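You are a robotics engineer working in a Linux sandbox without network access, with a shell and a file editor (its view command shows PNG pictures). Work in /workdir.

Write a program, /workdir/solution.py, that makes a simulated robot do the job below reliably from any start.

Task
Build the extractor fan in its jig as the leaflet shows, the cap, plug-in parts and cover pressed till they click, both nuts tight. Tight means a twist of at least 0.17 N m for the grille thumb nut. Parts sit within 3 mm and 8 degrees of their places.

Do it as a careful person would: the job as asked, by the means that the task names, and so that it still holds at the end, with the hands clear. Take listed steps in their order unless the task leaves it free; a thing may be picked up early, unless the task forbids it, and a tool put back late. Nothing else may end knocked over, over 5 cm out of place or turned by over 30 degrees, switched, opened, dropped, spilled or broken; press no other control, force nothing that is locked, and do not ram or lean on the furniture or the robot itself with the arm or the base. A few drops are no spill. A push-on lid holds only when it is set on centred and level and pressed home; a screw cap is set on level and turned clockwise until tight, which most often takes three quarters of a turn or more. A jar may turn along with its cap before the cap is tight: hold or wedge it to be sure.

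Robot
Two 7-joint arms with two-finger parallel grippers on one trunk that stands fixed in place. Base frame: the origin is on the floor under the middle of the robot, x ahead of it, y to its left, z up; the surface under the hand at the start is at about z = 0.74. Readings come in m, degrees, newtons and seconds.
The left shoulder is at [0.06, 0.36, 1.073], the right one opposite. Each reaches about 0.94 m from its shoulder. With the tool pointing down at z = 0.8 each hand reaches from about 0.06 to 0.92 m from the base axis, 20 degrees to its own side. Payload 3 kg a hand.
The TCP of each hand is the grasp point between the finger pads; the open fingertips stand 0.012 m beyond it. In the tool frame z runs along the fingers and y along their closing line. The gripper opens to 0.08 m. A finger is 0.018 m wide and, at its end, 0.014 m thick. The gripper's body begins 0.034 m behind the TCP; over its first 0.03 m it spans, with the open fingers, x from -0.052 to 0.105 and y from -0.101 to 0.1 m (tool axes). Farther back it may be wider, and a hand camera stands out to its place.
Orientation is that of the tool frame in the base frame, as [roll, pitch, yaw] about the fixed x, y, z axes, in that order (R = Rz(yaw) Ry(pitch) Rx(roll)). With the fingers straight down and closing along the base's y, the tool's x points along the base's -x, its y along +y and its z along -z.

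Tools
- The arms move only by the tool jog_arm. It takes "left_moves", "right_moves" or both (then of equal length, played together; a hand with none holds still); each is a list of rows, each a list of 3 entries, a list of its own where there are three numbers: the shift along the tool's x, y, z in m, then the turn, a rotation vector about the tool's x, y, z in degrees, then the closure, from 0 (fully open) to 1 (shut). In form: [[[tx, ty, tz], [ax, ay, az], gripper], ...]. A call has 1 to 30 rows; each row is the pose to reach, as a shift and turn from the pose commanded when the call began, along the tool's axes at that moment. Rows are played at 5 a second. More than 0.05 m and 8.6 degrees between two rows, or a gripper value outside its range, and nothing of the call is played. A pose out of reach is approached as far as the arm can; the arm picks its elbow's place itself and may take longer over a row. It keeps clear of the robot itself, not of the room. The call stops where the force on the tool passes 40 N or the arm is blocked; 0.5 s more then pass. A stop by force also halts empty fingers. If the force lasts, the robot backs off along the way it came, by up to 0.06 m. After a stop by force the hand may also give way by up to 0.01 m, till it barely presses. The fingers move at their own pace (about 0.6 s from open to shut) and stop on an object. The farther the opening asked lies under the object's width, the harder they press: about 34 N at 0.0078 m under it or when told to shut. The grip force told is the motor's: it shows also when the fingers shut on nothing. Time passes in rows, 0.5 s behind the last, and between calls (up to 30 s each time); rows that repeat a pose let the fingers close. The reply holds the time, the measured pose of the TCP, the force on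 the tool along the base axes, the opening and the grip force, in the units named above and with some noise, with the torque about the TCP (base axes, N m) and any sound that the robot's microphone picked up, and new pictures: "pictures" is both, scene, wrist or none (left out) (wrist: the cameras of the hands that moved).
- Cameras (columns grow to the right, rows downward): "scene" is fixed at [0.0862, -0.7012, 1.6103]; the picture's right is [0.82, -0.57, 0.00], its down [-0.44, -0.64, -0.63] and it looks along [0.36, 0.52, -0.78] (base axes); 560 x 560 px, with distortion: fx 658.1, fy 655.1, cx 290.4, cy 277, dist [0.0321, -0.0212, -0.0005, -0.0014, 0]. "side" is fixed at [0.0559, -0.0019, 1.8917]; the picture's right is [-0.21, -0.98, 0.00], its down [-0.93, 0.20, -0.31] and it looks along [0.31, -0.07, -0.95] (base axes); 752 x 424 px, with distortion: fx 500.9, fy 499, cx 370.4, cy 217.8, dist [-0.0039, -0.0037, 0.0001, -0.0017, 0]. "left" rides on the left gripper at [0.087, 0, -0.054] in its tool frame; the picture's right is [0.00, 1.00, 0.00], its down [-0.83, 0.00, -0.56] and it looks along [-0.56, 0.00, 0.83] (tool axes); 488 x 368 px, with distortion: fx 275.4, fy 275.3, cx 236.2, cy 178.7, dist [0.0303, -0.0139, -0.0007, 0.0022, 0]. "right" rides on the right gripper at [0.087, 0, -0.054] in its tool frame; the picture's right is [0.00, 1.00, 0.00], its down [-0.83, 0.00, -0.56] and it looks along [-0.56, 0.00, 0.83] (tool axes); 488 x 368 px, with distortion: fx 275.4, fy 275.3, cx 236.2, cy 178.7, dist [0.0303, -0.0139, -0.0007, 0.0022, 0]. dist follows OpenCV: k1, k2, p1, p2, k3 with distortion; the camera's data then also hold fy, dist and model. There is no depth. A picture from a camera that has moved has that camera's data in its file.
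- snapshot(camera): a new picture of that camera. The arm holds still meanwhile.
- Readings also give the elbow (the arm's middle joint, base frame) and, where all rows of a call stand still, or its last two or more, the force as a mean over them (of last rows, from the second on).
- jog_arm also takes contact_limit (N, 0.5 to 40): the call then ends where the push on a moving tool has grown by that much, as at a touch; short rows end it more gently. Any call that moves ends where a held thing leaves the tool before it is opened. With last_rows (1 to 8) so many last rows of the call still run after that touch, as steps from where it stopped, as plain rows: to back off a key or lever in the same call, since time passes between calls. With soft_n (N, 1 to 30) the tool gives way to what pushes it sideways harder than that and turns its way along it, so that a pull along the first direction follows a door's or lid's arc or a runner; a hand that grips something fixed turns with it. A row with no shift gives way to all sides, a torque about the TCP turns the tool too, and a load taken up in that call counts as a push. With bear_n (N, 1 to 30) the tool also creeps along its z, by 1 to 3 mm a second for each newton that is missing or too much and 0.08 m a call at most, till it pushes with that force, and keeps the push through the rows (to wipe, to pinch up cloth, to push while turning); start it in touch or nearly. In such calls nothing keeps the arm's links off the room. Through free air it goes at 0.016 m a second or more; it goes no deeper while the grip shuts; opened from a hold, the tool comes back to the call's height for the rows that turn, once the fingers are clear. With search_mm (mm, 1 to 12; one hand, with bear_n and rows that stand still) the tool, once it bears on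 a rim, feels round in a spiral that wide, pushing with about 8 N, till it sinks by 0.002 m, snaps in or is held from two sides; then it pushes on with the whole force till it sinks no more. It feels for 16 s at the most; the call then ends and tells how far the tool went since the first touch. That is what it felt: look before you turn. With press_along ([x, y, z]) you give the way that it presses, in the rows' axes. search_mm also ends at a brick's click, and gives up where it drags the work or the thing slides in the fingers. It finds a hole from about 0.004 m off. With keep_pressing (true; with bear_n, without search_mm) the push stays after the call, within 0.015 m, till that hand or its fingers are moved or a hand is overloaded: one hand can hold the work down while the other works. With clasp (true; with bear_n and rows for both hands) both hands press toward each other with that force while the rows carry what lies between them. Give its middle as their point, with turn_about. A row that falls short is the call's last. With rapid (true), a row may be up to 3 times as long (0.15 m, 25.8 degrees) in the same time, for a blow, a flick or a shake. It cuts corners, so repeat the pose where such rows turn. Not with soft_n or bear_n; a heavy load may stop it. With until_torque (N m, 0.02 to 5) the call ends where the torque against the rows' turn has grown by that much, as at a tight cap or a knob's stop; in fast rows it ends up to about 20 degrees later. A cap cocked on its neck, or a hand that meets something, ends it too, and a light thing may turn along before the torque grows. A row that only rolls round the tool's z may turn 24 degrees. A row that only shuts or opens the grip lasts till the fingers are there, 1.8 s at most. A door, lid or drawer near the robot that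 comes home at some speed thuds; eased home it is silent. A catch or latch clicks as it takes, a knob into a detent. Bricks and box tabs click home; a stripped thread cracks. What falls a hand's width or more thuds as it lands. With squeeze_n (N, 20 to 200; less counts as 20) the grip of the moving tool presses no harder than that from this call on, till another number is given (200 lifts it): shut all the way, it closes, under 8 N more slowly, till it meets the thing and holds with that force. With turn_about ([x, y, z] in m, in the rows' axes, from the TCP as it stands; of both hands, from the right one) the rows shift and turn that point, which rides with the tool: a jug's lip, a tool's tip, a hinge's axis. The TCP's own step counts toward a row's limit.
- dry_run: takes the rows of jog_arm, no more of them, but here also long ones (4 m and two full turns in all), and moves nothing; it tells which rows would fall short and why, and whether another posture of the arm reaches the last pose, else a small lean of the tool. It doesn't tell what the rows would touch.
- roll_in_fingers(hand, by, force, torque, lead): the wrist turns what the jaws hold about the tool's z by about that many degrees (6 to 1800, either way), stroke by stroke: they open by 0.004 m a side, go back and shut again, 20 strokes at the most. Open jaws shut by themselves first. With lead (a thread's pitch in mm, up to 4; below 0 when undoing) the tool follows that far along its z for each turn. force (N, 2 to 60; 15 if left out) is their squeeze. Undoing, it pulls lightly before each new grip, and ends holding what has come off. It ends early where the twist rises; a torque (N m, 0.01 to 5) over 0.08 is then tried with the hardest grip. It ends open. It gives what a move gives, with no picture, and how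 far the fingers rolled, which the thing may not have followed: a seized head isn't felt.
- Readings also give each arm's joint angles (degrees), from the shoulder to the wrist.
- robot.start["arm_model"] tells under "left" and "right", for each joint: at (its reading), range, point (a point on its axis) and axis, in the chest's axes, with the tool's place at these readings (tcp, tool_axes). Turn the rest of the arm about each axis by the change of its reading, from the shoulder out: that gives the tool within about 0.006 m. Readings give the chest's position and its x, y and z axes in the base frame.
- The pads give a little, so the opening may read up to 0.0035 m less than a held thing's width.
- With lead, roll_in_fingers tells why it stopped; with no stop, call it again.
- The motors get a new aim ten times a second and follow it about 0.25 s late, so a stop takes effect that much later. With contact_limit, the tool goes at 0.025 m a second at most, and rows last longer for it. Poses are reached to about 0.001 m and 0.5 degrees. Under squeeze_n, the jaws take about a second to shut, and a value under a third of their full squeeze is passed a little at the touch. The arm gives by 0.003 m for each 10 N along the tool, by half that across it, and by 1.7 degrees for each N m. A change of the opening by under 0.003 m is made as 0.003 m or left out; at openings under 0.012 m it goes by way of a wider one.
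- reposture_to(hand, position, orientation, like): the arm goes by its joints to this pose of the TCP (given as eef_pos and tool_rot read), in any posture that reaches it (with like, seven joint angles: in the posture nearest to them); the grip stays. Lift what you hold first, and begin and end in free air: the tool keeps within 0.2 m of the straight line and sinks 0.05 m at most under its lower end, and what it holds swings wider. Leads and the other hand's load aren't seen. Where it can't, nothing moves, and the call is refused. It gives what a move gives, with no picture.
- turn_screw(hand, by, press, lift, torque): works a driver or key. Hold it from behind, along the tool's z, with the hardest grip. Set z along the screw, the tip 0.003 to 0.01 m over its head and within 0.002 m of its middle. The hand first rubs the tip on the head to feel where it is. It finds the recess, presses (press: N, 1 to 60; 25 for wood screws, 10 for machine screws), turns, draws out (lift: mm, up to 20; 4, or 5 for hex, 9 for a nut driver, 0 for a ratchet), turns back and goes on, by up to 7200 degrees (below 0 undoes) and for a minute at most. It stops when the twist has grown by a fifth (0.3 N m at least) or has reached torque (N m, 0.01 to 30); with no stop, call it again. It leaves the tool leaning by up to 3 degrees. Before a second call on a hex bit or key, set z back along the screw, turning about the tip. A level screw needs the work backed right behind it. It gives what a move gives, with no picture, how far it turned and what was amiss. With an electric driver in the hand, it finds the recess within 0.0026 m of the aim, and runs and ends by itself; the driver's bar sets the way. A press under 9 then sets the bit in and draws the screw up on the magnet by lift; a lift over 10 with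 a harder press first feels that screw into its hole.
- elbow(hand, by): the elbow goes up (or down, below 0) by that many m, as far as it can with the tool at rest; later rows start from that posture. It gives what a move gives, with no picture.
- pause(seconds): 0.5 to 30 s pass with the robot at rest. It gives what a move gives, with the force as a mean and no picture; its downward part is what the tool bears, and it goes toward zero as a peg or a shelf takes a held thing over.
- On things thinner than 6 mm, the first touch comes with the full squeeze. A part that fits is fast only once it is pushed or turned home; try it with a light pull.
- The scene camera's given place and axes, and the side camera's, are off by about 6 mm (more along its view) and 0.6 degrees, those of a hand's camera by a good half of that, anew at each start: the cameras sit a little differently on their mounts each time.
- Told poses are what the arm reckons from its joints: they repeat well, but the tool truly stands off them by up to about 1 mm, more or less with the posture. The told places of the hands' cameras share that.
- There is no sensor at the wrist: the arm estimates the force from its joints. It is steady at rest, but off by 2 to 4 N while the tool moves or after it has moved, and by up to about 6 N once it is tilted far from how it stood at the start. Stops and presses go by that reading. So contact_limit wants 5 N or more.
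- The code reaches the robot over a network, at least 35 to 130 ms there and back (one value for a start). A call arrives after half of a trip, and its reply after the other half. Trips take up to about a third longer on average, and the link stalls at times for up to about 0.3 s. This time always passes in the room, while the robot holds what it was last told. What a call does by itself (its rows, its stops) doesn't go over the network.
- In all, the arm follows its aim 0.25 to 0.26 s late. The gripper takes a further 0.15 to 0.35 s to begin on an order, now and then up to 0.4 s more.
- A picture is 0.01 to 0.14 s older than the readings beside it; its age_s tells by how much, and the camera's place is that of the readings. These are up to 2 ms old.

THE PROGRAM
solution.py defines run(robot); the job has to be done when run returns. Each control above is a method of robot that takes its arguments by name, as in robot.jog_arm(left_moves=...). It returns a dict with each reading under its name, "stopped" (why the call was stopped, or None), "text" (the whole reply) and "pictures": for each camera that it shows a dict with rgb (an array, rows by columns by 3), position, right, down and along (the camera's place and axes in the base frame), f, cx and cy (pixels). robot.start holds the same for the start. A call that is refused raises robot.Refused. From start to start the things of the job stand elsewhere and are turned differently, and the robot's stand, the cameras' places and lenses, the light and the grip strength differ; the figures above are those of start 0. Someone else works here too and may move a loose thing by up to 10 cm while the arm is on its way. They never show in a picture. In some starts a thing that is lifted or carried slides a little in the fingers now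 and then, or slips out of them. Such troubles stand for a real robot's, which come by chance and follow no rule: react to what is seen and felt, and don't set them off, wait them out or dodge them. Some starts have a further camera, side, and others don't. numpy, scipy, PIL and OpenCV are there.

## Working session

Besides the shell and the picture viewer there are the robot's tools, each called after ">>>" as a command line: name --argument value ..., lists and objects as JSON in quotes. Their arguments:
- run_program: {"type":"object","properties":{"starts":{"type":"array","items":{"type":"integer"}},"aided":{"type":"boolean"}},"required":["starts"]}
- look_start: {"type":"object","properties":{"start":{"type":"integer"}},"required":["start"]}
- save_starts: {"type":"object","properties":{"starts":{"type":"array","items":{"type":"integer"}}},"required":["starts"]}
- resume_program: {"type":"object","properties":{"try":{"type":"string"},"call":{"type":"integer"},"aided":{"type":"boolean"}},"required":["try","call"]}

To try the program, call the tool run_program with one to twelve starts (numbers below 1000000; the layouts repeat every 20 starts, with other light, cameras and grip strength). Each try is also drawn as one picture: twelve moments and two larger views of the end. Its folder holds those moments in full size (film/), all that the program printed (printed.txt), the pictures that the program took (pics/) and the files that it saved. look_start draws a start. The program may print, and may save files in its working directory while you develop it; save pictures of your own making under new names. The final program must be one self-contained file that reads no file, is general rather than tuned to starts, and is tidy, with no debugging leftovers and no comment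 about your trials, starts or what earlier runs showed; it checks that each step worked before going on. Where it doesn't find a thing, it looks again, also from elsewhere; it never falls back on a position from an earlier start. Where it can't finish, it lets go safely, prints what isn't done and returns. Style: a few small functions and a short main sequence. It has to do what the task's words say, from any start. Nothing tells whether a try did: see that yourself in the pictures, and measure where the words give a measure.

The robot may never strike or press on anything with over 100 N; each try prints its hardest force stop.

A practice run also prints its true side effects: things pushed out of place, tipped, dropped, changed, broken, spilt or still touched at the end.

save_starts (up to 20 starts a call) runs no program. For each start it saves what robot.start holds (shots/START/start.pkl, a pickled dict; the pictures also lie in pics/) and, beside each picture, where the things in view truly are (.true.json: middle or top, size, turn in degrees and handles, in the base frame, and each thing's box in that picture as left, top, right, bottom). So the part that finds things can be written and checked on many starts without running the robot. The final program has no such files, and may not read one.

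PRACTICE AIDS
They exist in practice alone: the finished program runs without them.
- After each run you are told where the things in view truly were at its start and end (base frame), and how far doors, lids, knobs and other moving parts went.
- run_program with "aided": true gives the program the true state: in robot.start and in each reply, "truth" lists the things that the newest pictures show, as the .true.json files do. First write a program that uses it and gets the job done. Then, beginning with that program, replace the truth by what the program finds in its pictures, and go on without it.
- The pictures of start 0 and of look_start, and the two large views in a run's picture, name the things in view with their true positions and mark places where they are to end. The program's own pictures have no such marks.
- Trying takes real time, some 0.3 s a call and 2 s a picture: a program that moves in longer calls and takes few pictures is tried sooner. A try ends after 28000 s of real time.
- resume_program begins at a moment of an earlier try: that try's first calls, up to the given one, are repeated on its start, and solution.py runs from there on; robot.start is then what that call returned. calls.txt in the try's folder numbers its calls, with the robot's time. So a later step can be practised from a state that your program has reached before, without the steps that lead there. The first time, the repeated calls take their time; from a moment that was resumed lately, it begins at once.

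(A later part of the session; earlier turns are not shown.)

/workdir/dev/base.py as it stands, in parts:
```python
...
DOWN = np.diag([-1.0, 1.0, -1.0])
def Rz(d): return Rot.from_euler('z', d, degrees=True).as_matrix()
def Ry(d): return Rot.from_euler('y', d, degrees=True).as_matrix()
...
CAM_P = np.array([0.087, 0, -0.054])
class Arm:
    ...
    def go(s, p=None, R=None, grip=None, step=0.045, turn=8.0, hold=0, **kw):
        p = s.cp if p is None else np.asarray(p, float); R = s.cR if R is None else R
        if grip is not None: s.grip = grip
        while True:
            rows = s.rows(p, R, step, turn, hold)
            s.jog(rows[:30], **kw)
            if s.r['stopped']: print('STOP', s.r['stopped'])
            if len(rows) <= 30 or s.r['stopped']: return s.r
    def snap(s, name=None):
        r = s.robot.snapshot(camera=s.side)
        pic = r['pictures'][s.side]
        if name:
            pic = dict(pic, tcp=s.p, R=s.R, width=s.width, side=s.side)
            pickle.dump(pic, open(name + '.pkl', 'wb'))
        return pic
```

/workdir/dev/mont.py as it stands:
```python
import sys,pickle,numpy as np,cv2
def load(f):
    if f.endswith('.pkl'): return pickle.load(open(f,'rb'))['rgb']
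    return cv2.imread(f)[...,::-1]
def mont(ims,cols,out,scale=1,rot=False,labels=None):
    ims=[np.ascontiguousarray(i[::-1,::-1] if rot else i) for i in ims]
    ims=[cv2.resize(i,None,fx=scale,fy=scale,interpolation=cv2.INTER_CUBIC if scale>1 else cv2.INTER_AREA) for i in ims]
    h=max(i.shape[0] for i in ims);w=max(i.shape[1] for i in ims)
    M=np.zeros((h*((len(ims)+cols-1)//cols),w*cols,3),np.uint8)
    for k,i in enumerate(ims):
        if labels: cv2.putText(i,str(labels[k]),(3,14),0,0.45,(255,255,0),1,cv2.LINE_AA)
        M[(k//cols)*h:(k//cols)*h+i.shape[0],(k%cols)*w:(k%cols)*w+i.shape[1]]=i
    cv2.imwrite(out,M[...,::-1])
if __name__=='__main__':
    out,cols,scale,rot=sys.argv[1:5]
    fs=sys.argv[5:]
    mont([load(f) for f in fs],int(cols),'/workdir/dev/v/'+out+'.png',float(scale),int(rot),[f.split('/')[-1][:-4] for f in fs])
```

View /workdir/dev/v/a.png

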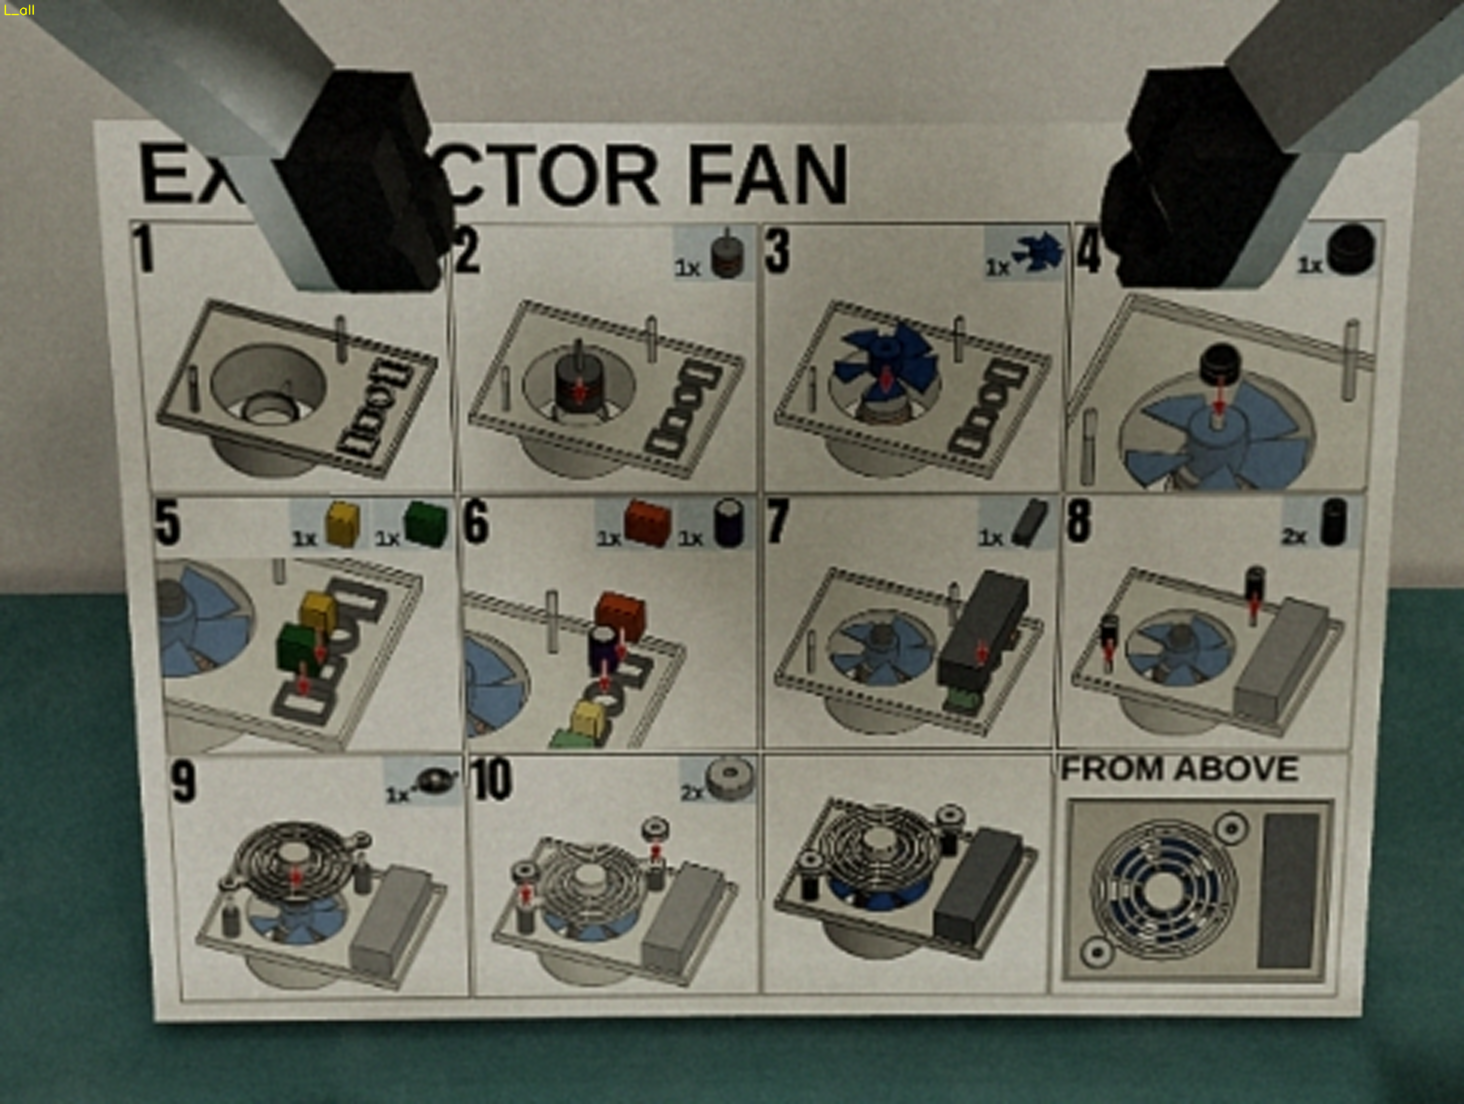

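View /workdir/dev/v/b.png

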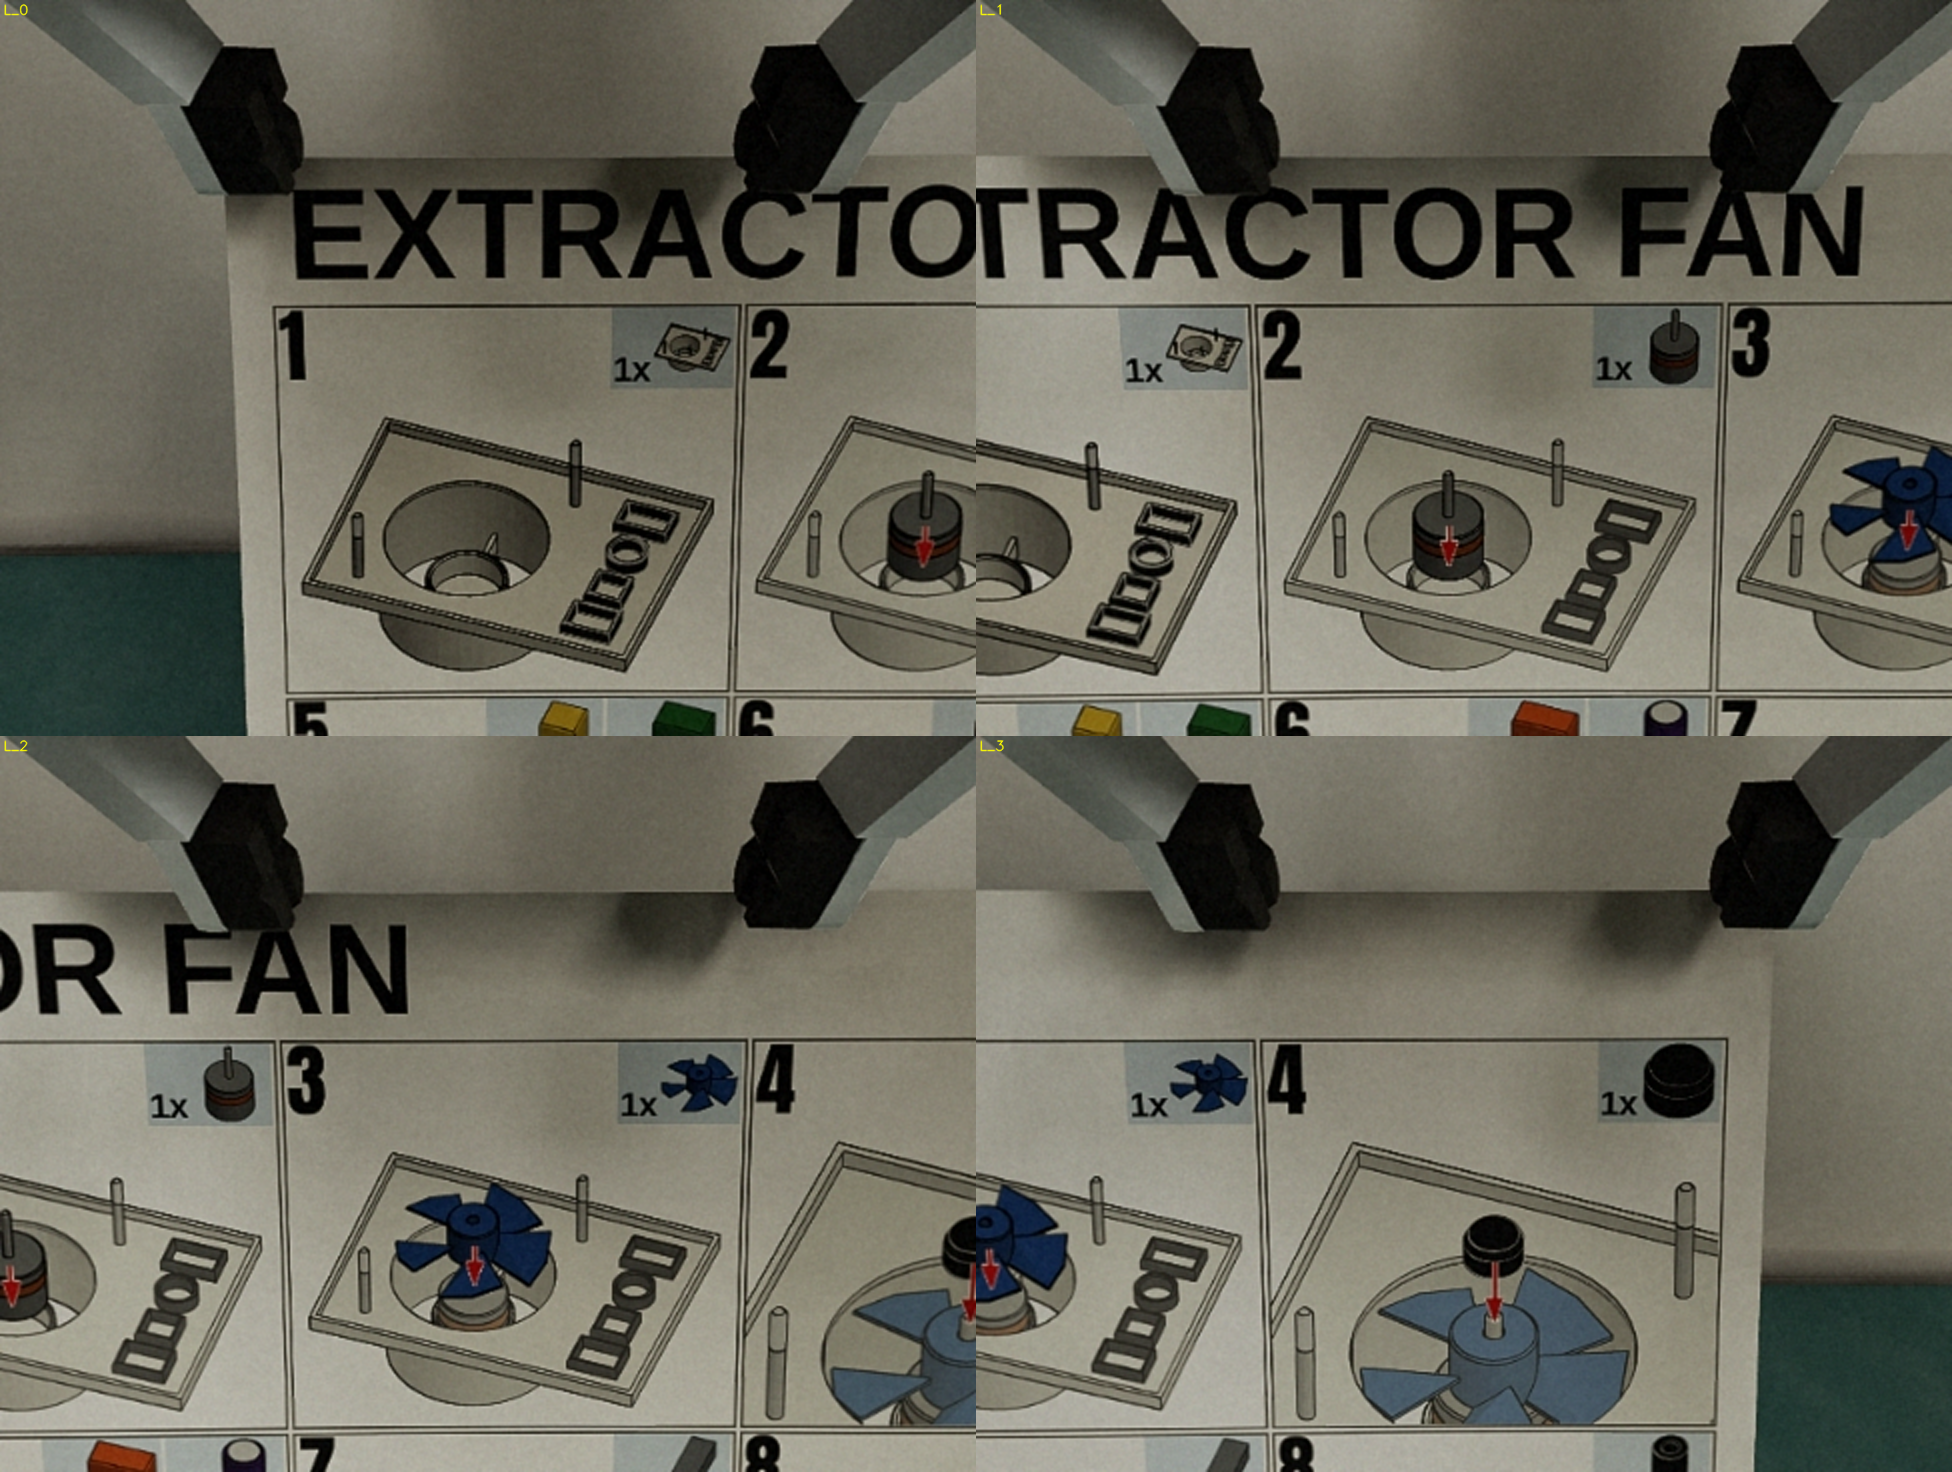

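```bash
cd /workdir/runs/003_start0; python3 -c "
import sys; sys.path.insert(0,'/workdir/dev')
from mont import *
mont([load('L_%d.pkl'%i)[::-1,::-1][110:330,120:380] for i in (4,5,6,7)]+[load('L_%d.pkl'%i)[::-1,::-1][140:360,120:380] for i in (8,9,10,11)],4,'/workdir/dev/v/a.png',2)
mont([load('L_%d.pkl'%i)[::-1,::-1][100:340,120:380] for i in (4,5)],2,'/workdir/dev/v/b.png',3.5)
"
```

```text
(no output)
```

View /workdir/dev/v/a.png

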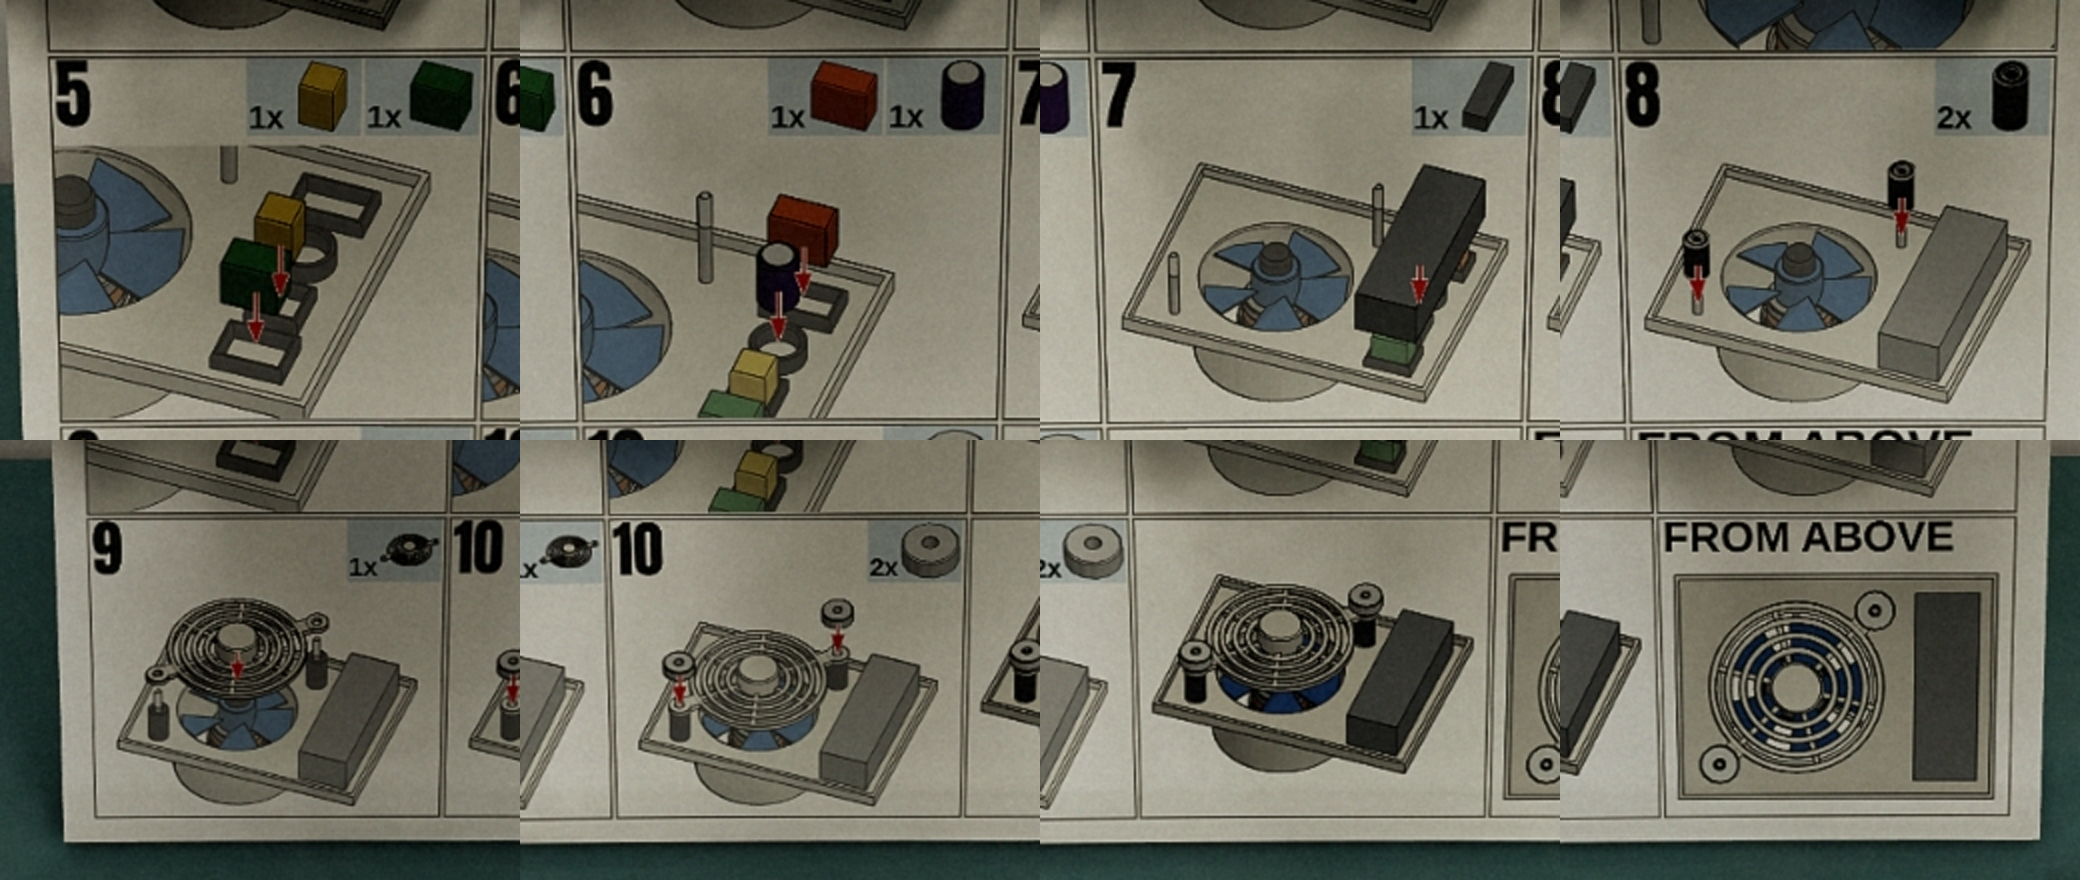

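View /workdir/dev/v/b.png

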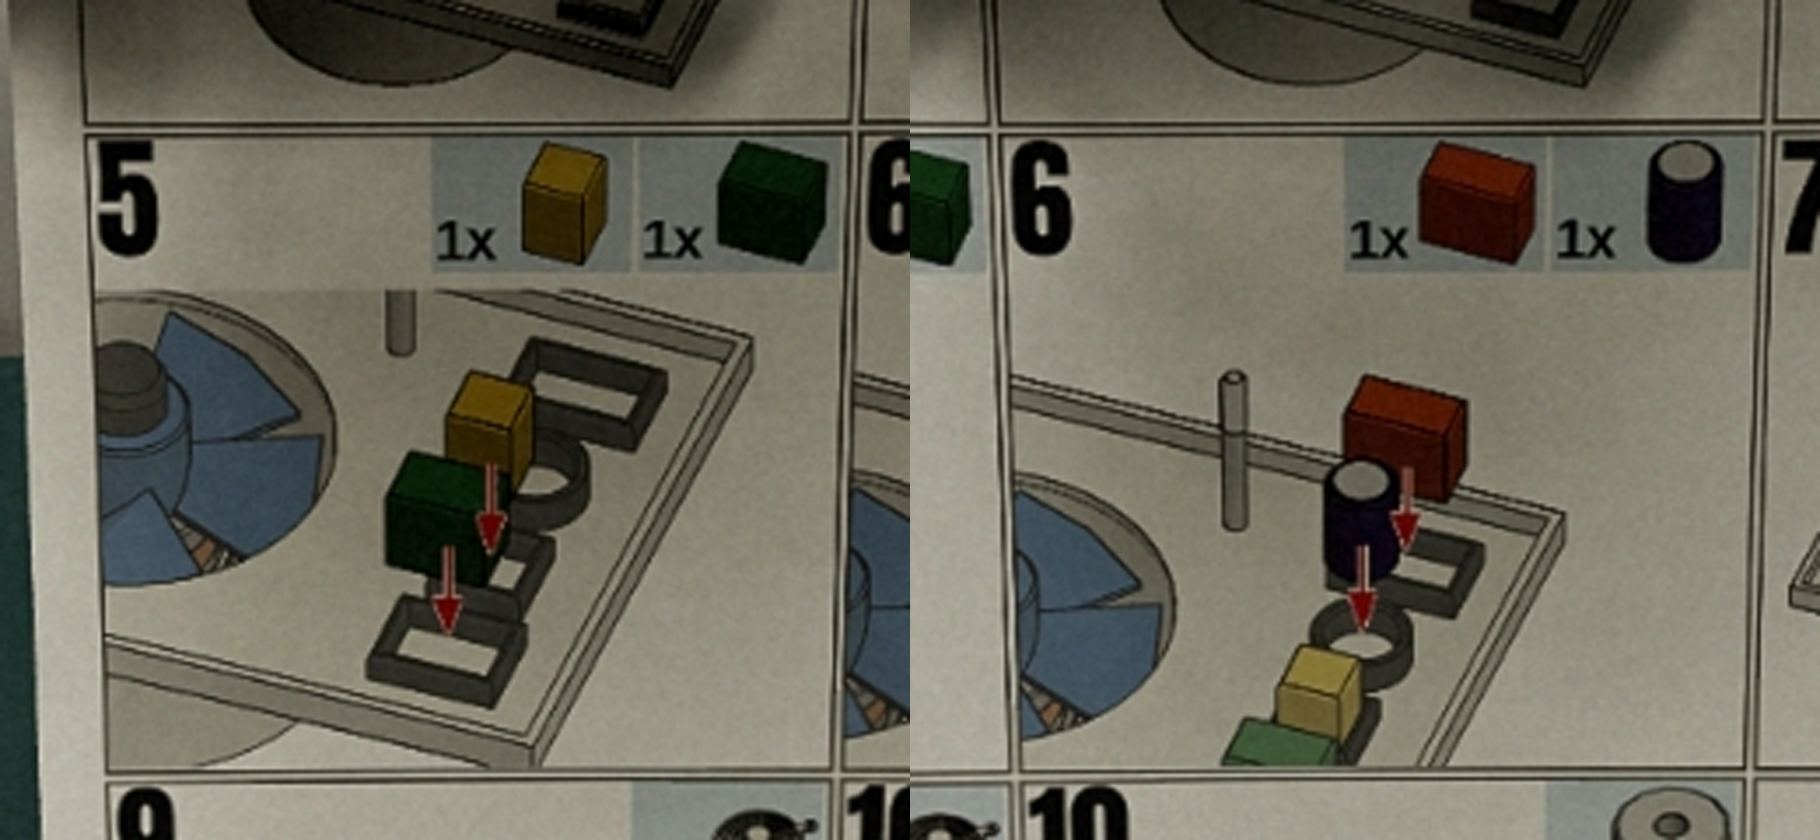

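```bash
cd /workdir; cat > dev/e2.py <<'E'
CAM_A = np.array([-0.56, 0, 0.83]); CAM_A /= np.linalg.norm(CAM_A)
def run(robot):
    R_ = Arm(robot, 'right'); L_ = Arm(robot, 'left')
    L_.go([0.45, 0.45, 1.1])
    def view(a, pt, d, yaw, pitch, name, up=True):
        R = Rz(yaw) @ Ry(pitch) @ DOWN
        p = np.array(pt) - R @ (CAM_A * d + CAM_P)
        if up: a.go([p[0], p[1], max(p[2], 0.92)], R)
        a.go(p, R, hold=1)
        e = np.linalg.norm(a.p - a.cp)
        if e > 0.002: print(name, 'short', e)
        a.snap(name)
        if up: a.go([p[0], p[1], max(p[2], 0.92)], R)
    H = np.array([0.495, -0.05, 0.82])
    view(R_, H, 0.25, 0, 34, 'H_top', False)
    view(R_, H, 0.22, 0, 0, 'H_0', False)
    view(R_, H, 0.22, 90, 0, 'H_90', False)
    view(R_, H + [0, -0.07, 0], 0.16, 90, 10, 'H_sock90', False)
    view(R_, H + [0, -0.07, 0], 0.16, 0, 25, 'H_sock0', False)
    view(R_, H + [0, 0.025, 0], 0.17, 0, 25, 'H_duct', False)
    for n, c, y in (('term', [0.437, -0.427, 0.747], 168), ('sens', [0.37, -0.089, 0.748], -136)):
        for k, yaw in enumerate(sorted((y + 90 * j + 100) % 360 - 100 for j in range(4))):
            if yaw > 200 or (n == 'sens' and abs(yaw) > 50): continue
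            view(R_, c, 0.12 if n == 'term' else 0.13, yaw, 0, '%s_%d' % (n, yaw))
        R_.go(None, Rz(90) @ DOWN); R_.go(None, DOWN)
    view(R_, [0.652, -0.037, 0.748], 0.19, 0, 34, 'timer_top')
    view(R_, [0.482, -0.241, 0.747], 0.12, 60, 0, 'nut')
    view(R_, [0.60, -0.17, 0.755], 0.16, 60, 0, 'spacer')
    view(R_, [0.609, -0.407, 0.756], 0.16, 0, 0, 'cover')
    R_.go([0.45, -0.45, 1.1], DOWN)
    view(L_, [0.375, 0.336, 0.753], 0.13, 0, 0, 'imp')
    view(L_, [0.375, 0.336, 0.753], 0.14, 0, 25, 'imp_top')
    view(L_, [0.556, 0.337, 0.749], 0.15, 0, 0, 'grille')
    view(L_, [0.556, 0.337, 0.749], 0.16, 0, 30, 'grille_top')
    view(L_, [0.355, 0.134, 0.775], 0.16, 0, 0, 'motor')
    view(L_, [0.341, 0.199, 0.747], 0.13, 60, 0, 'cap')
E
cat dev/base.py dev/e2.py > solution.py
```

```text
(no output)
```

>>> run_program --starts '[0]'

```text
start 0: the program ran to its end; ended at 110 s after 78 calls; force stops 2, the hardest at 267 N; side effects: none; picture: runs/004_start0/film.png
truly, at the start (base frame, m): fan motor middle [0.355, 0.134, 0.775], turned 116.0 degrees; fan impeller middle [0.375, 0.336, 0.753], turned -141.0 degrees; capacitor middle [0.632, -0.143, 0.753], turned -119.0 degrees; grille spacer middle [0.303, -0.117, 0.755], turned -3.0 degrees; grille spacer middle [0.57, -0.196, 0.755], turned 55.0 degrees; fan grille middle [0.556, 0.337, 0.749], turned -54.0 degrees; shaft cap middle [0.341, 0.199, 0.747], turned 57.0 degrees; timer module middle [0.652, -0.037, 0.748], turned 90.0 degrees; damp sensor middle [0.37, -0.089, 0.748], turned -136.0 degrees; terminal block middle [0.437, -0.427, 0.747], turned 168.0 degrees; wiring cover middle [0.609, -0.407, 0.756], turned 69.0 degrees; grille thumb nut middle [0.482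, -0.241, 0.747], turned -77.0 degrees; grille thumb nut middle [0.339, -0.185, 0.747], turned 18.0 degrees; fan housing middle [0.495, -0.05, 0.807], turned -90.0 degrees; extractor fan leaflet middle [0.799, -0.172, 0.873], turned -90.0 degrees
truly, at the end (base frame, m): fan motor middle [0.355, 0.134, 0.775], turned 116.0 degrees; fan impeller middle [0.375, 0.336, 0.753], turned -141.0 degrees; capacitor middle [0.632, -0.143, 0.753], turned -119.0 degrees; grille spacer middle [0.303, -0.117, 0.755], turned -3.0 degrees; grille spacer middle [0.57, -0.196, 0.755], turned 55.0 degrees; fan grille middle [0.556, 0.337, 0.749], turned -54.0 degrees; shaft cap middle [0.341, 0.199, 0.747], turned 57.0 degrees; timer module middle [0.652, -0.037, 0.748], turned 90.0 degrees; damp sensor middle [0.37, -0.089, 0.748], turned -136.0 degrees; terminal block middle [0.437, -0.427, 0.747], turned 168.0 degrees; wiring cover middle [0.609, -0.407, 0.756], turned 69.0 degrees; grille thumb nut middle [0.482, -0.241, 0.747], turned -77.0 degrees; grille thumb nut middle [0.339, -0.185, 0.747], turned 18.0 degrees; fan housing middle [0.505, -0.05, 0.813], turned -90.0 degrees
STOP stopped in row 4 (right hand): the force on the tool passed its limit at 267 N (the readings are from after the stop); the commanded pose is now the measured one
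timer_top short 0.01729177707130332
nut short 0.01610759701275589
STOP stopped in row 3 (right hand): the force on the tool passed its limit at 58 N (the readings are from after the stop); the commanded pose is now the measured one
```

```bash
cd /workdir/runs/004_start0; ls *.pkl; python3 ../../dev/mont.py a 2 2 0 H_top.pkl H_0.pkl H_90.pkl H_sock90.pkl H_sock0.pkl H_duct.pkl
```

```text
H_0.pkl
H_90.pkl
H_duct.pkl
H_sock0.pkl
H_sock90.pkl
H_top.pkl
cap.pkl
cover.pkl
grille.pkl
grille_top.pkl
imp.pkl
imp_top.pkl
motor.pkl
nut.pkl
sens_-46.pkl
sens_44.pkl
spacer.pkl
term_-12.pkl
term_168.pkl
term_78.pkl
timer_top.pkl
```

View /workdir/dev/v/a.png

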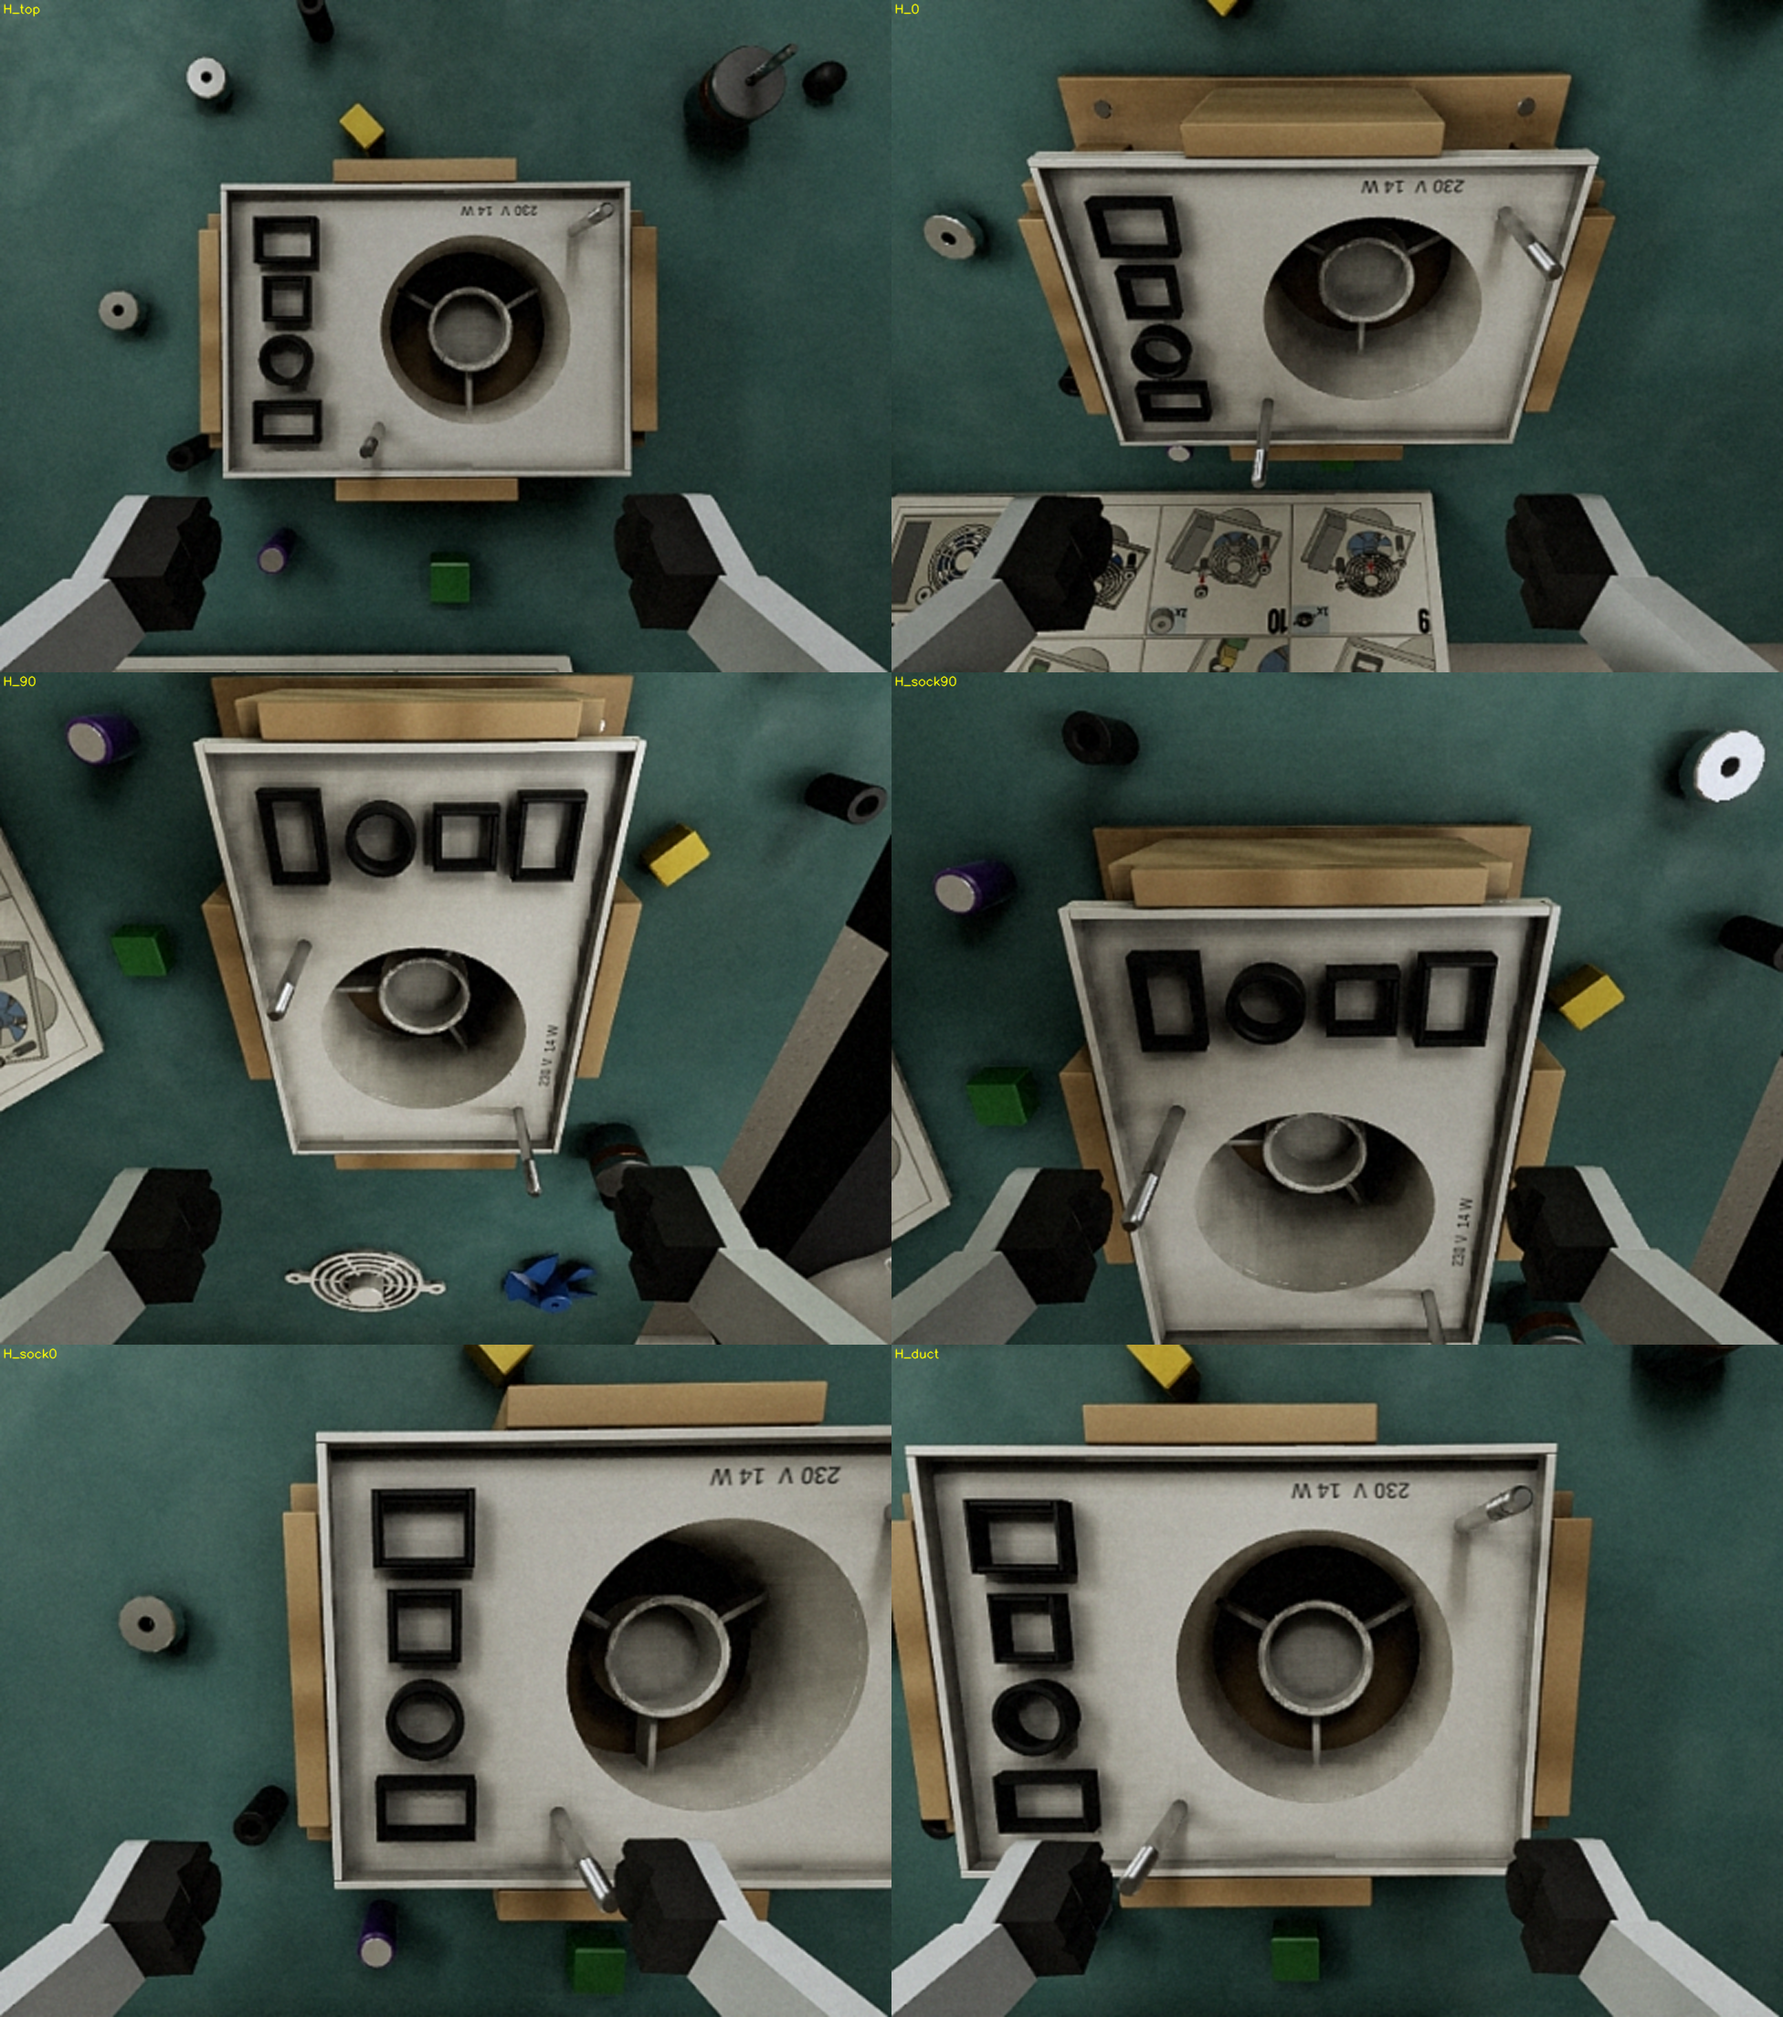

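```bash
cd /workdir/runs/004_start0; python3 -c "
import sys; sys.path.insert(0,'/workdir/dev')
from mont import *
g=lambda a:(255*(a/255.)**0.65).astype('uint8')
n=['term_-12','term_78','term_168','sens_-46','sens_44','timer_top','nut','cap']
mont([g(load(i+'.pkl')[119:239,176:296]) for i in n],4,'/workdir/dev/v/a.png',3.5,True,n)
n=['imp','imp_top','grille','grille_top','motor','cover']
mont([g(load(i+'.pkl')[40:320,86:386]) for i in n],3,'/workdir/dev/v/b.png',2,True,n)
"
```

```text
(no output)
```

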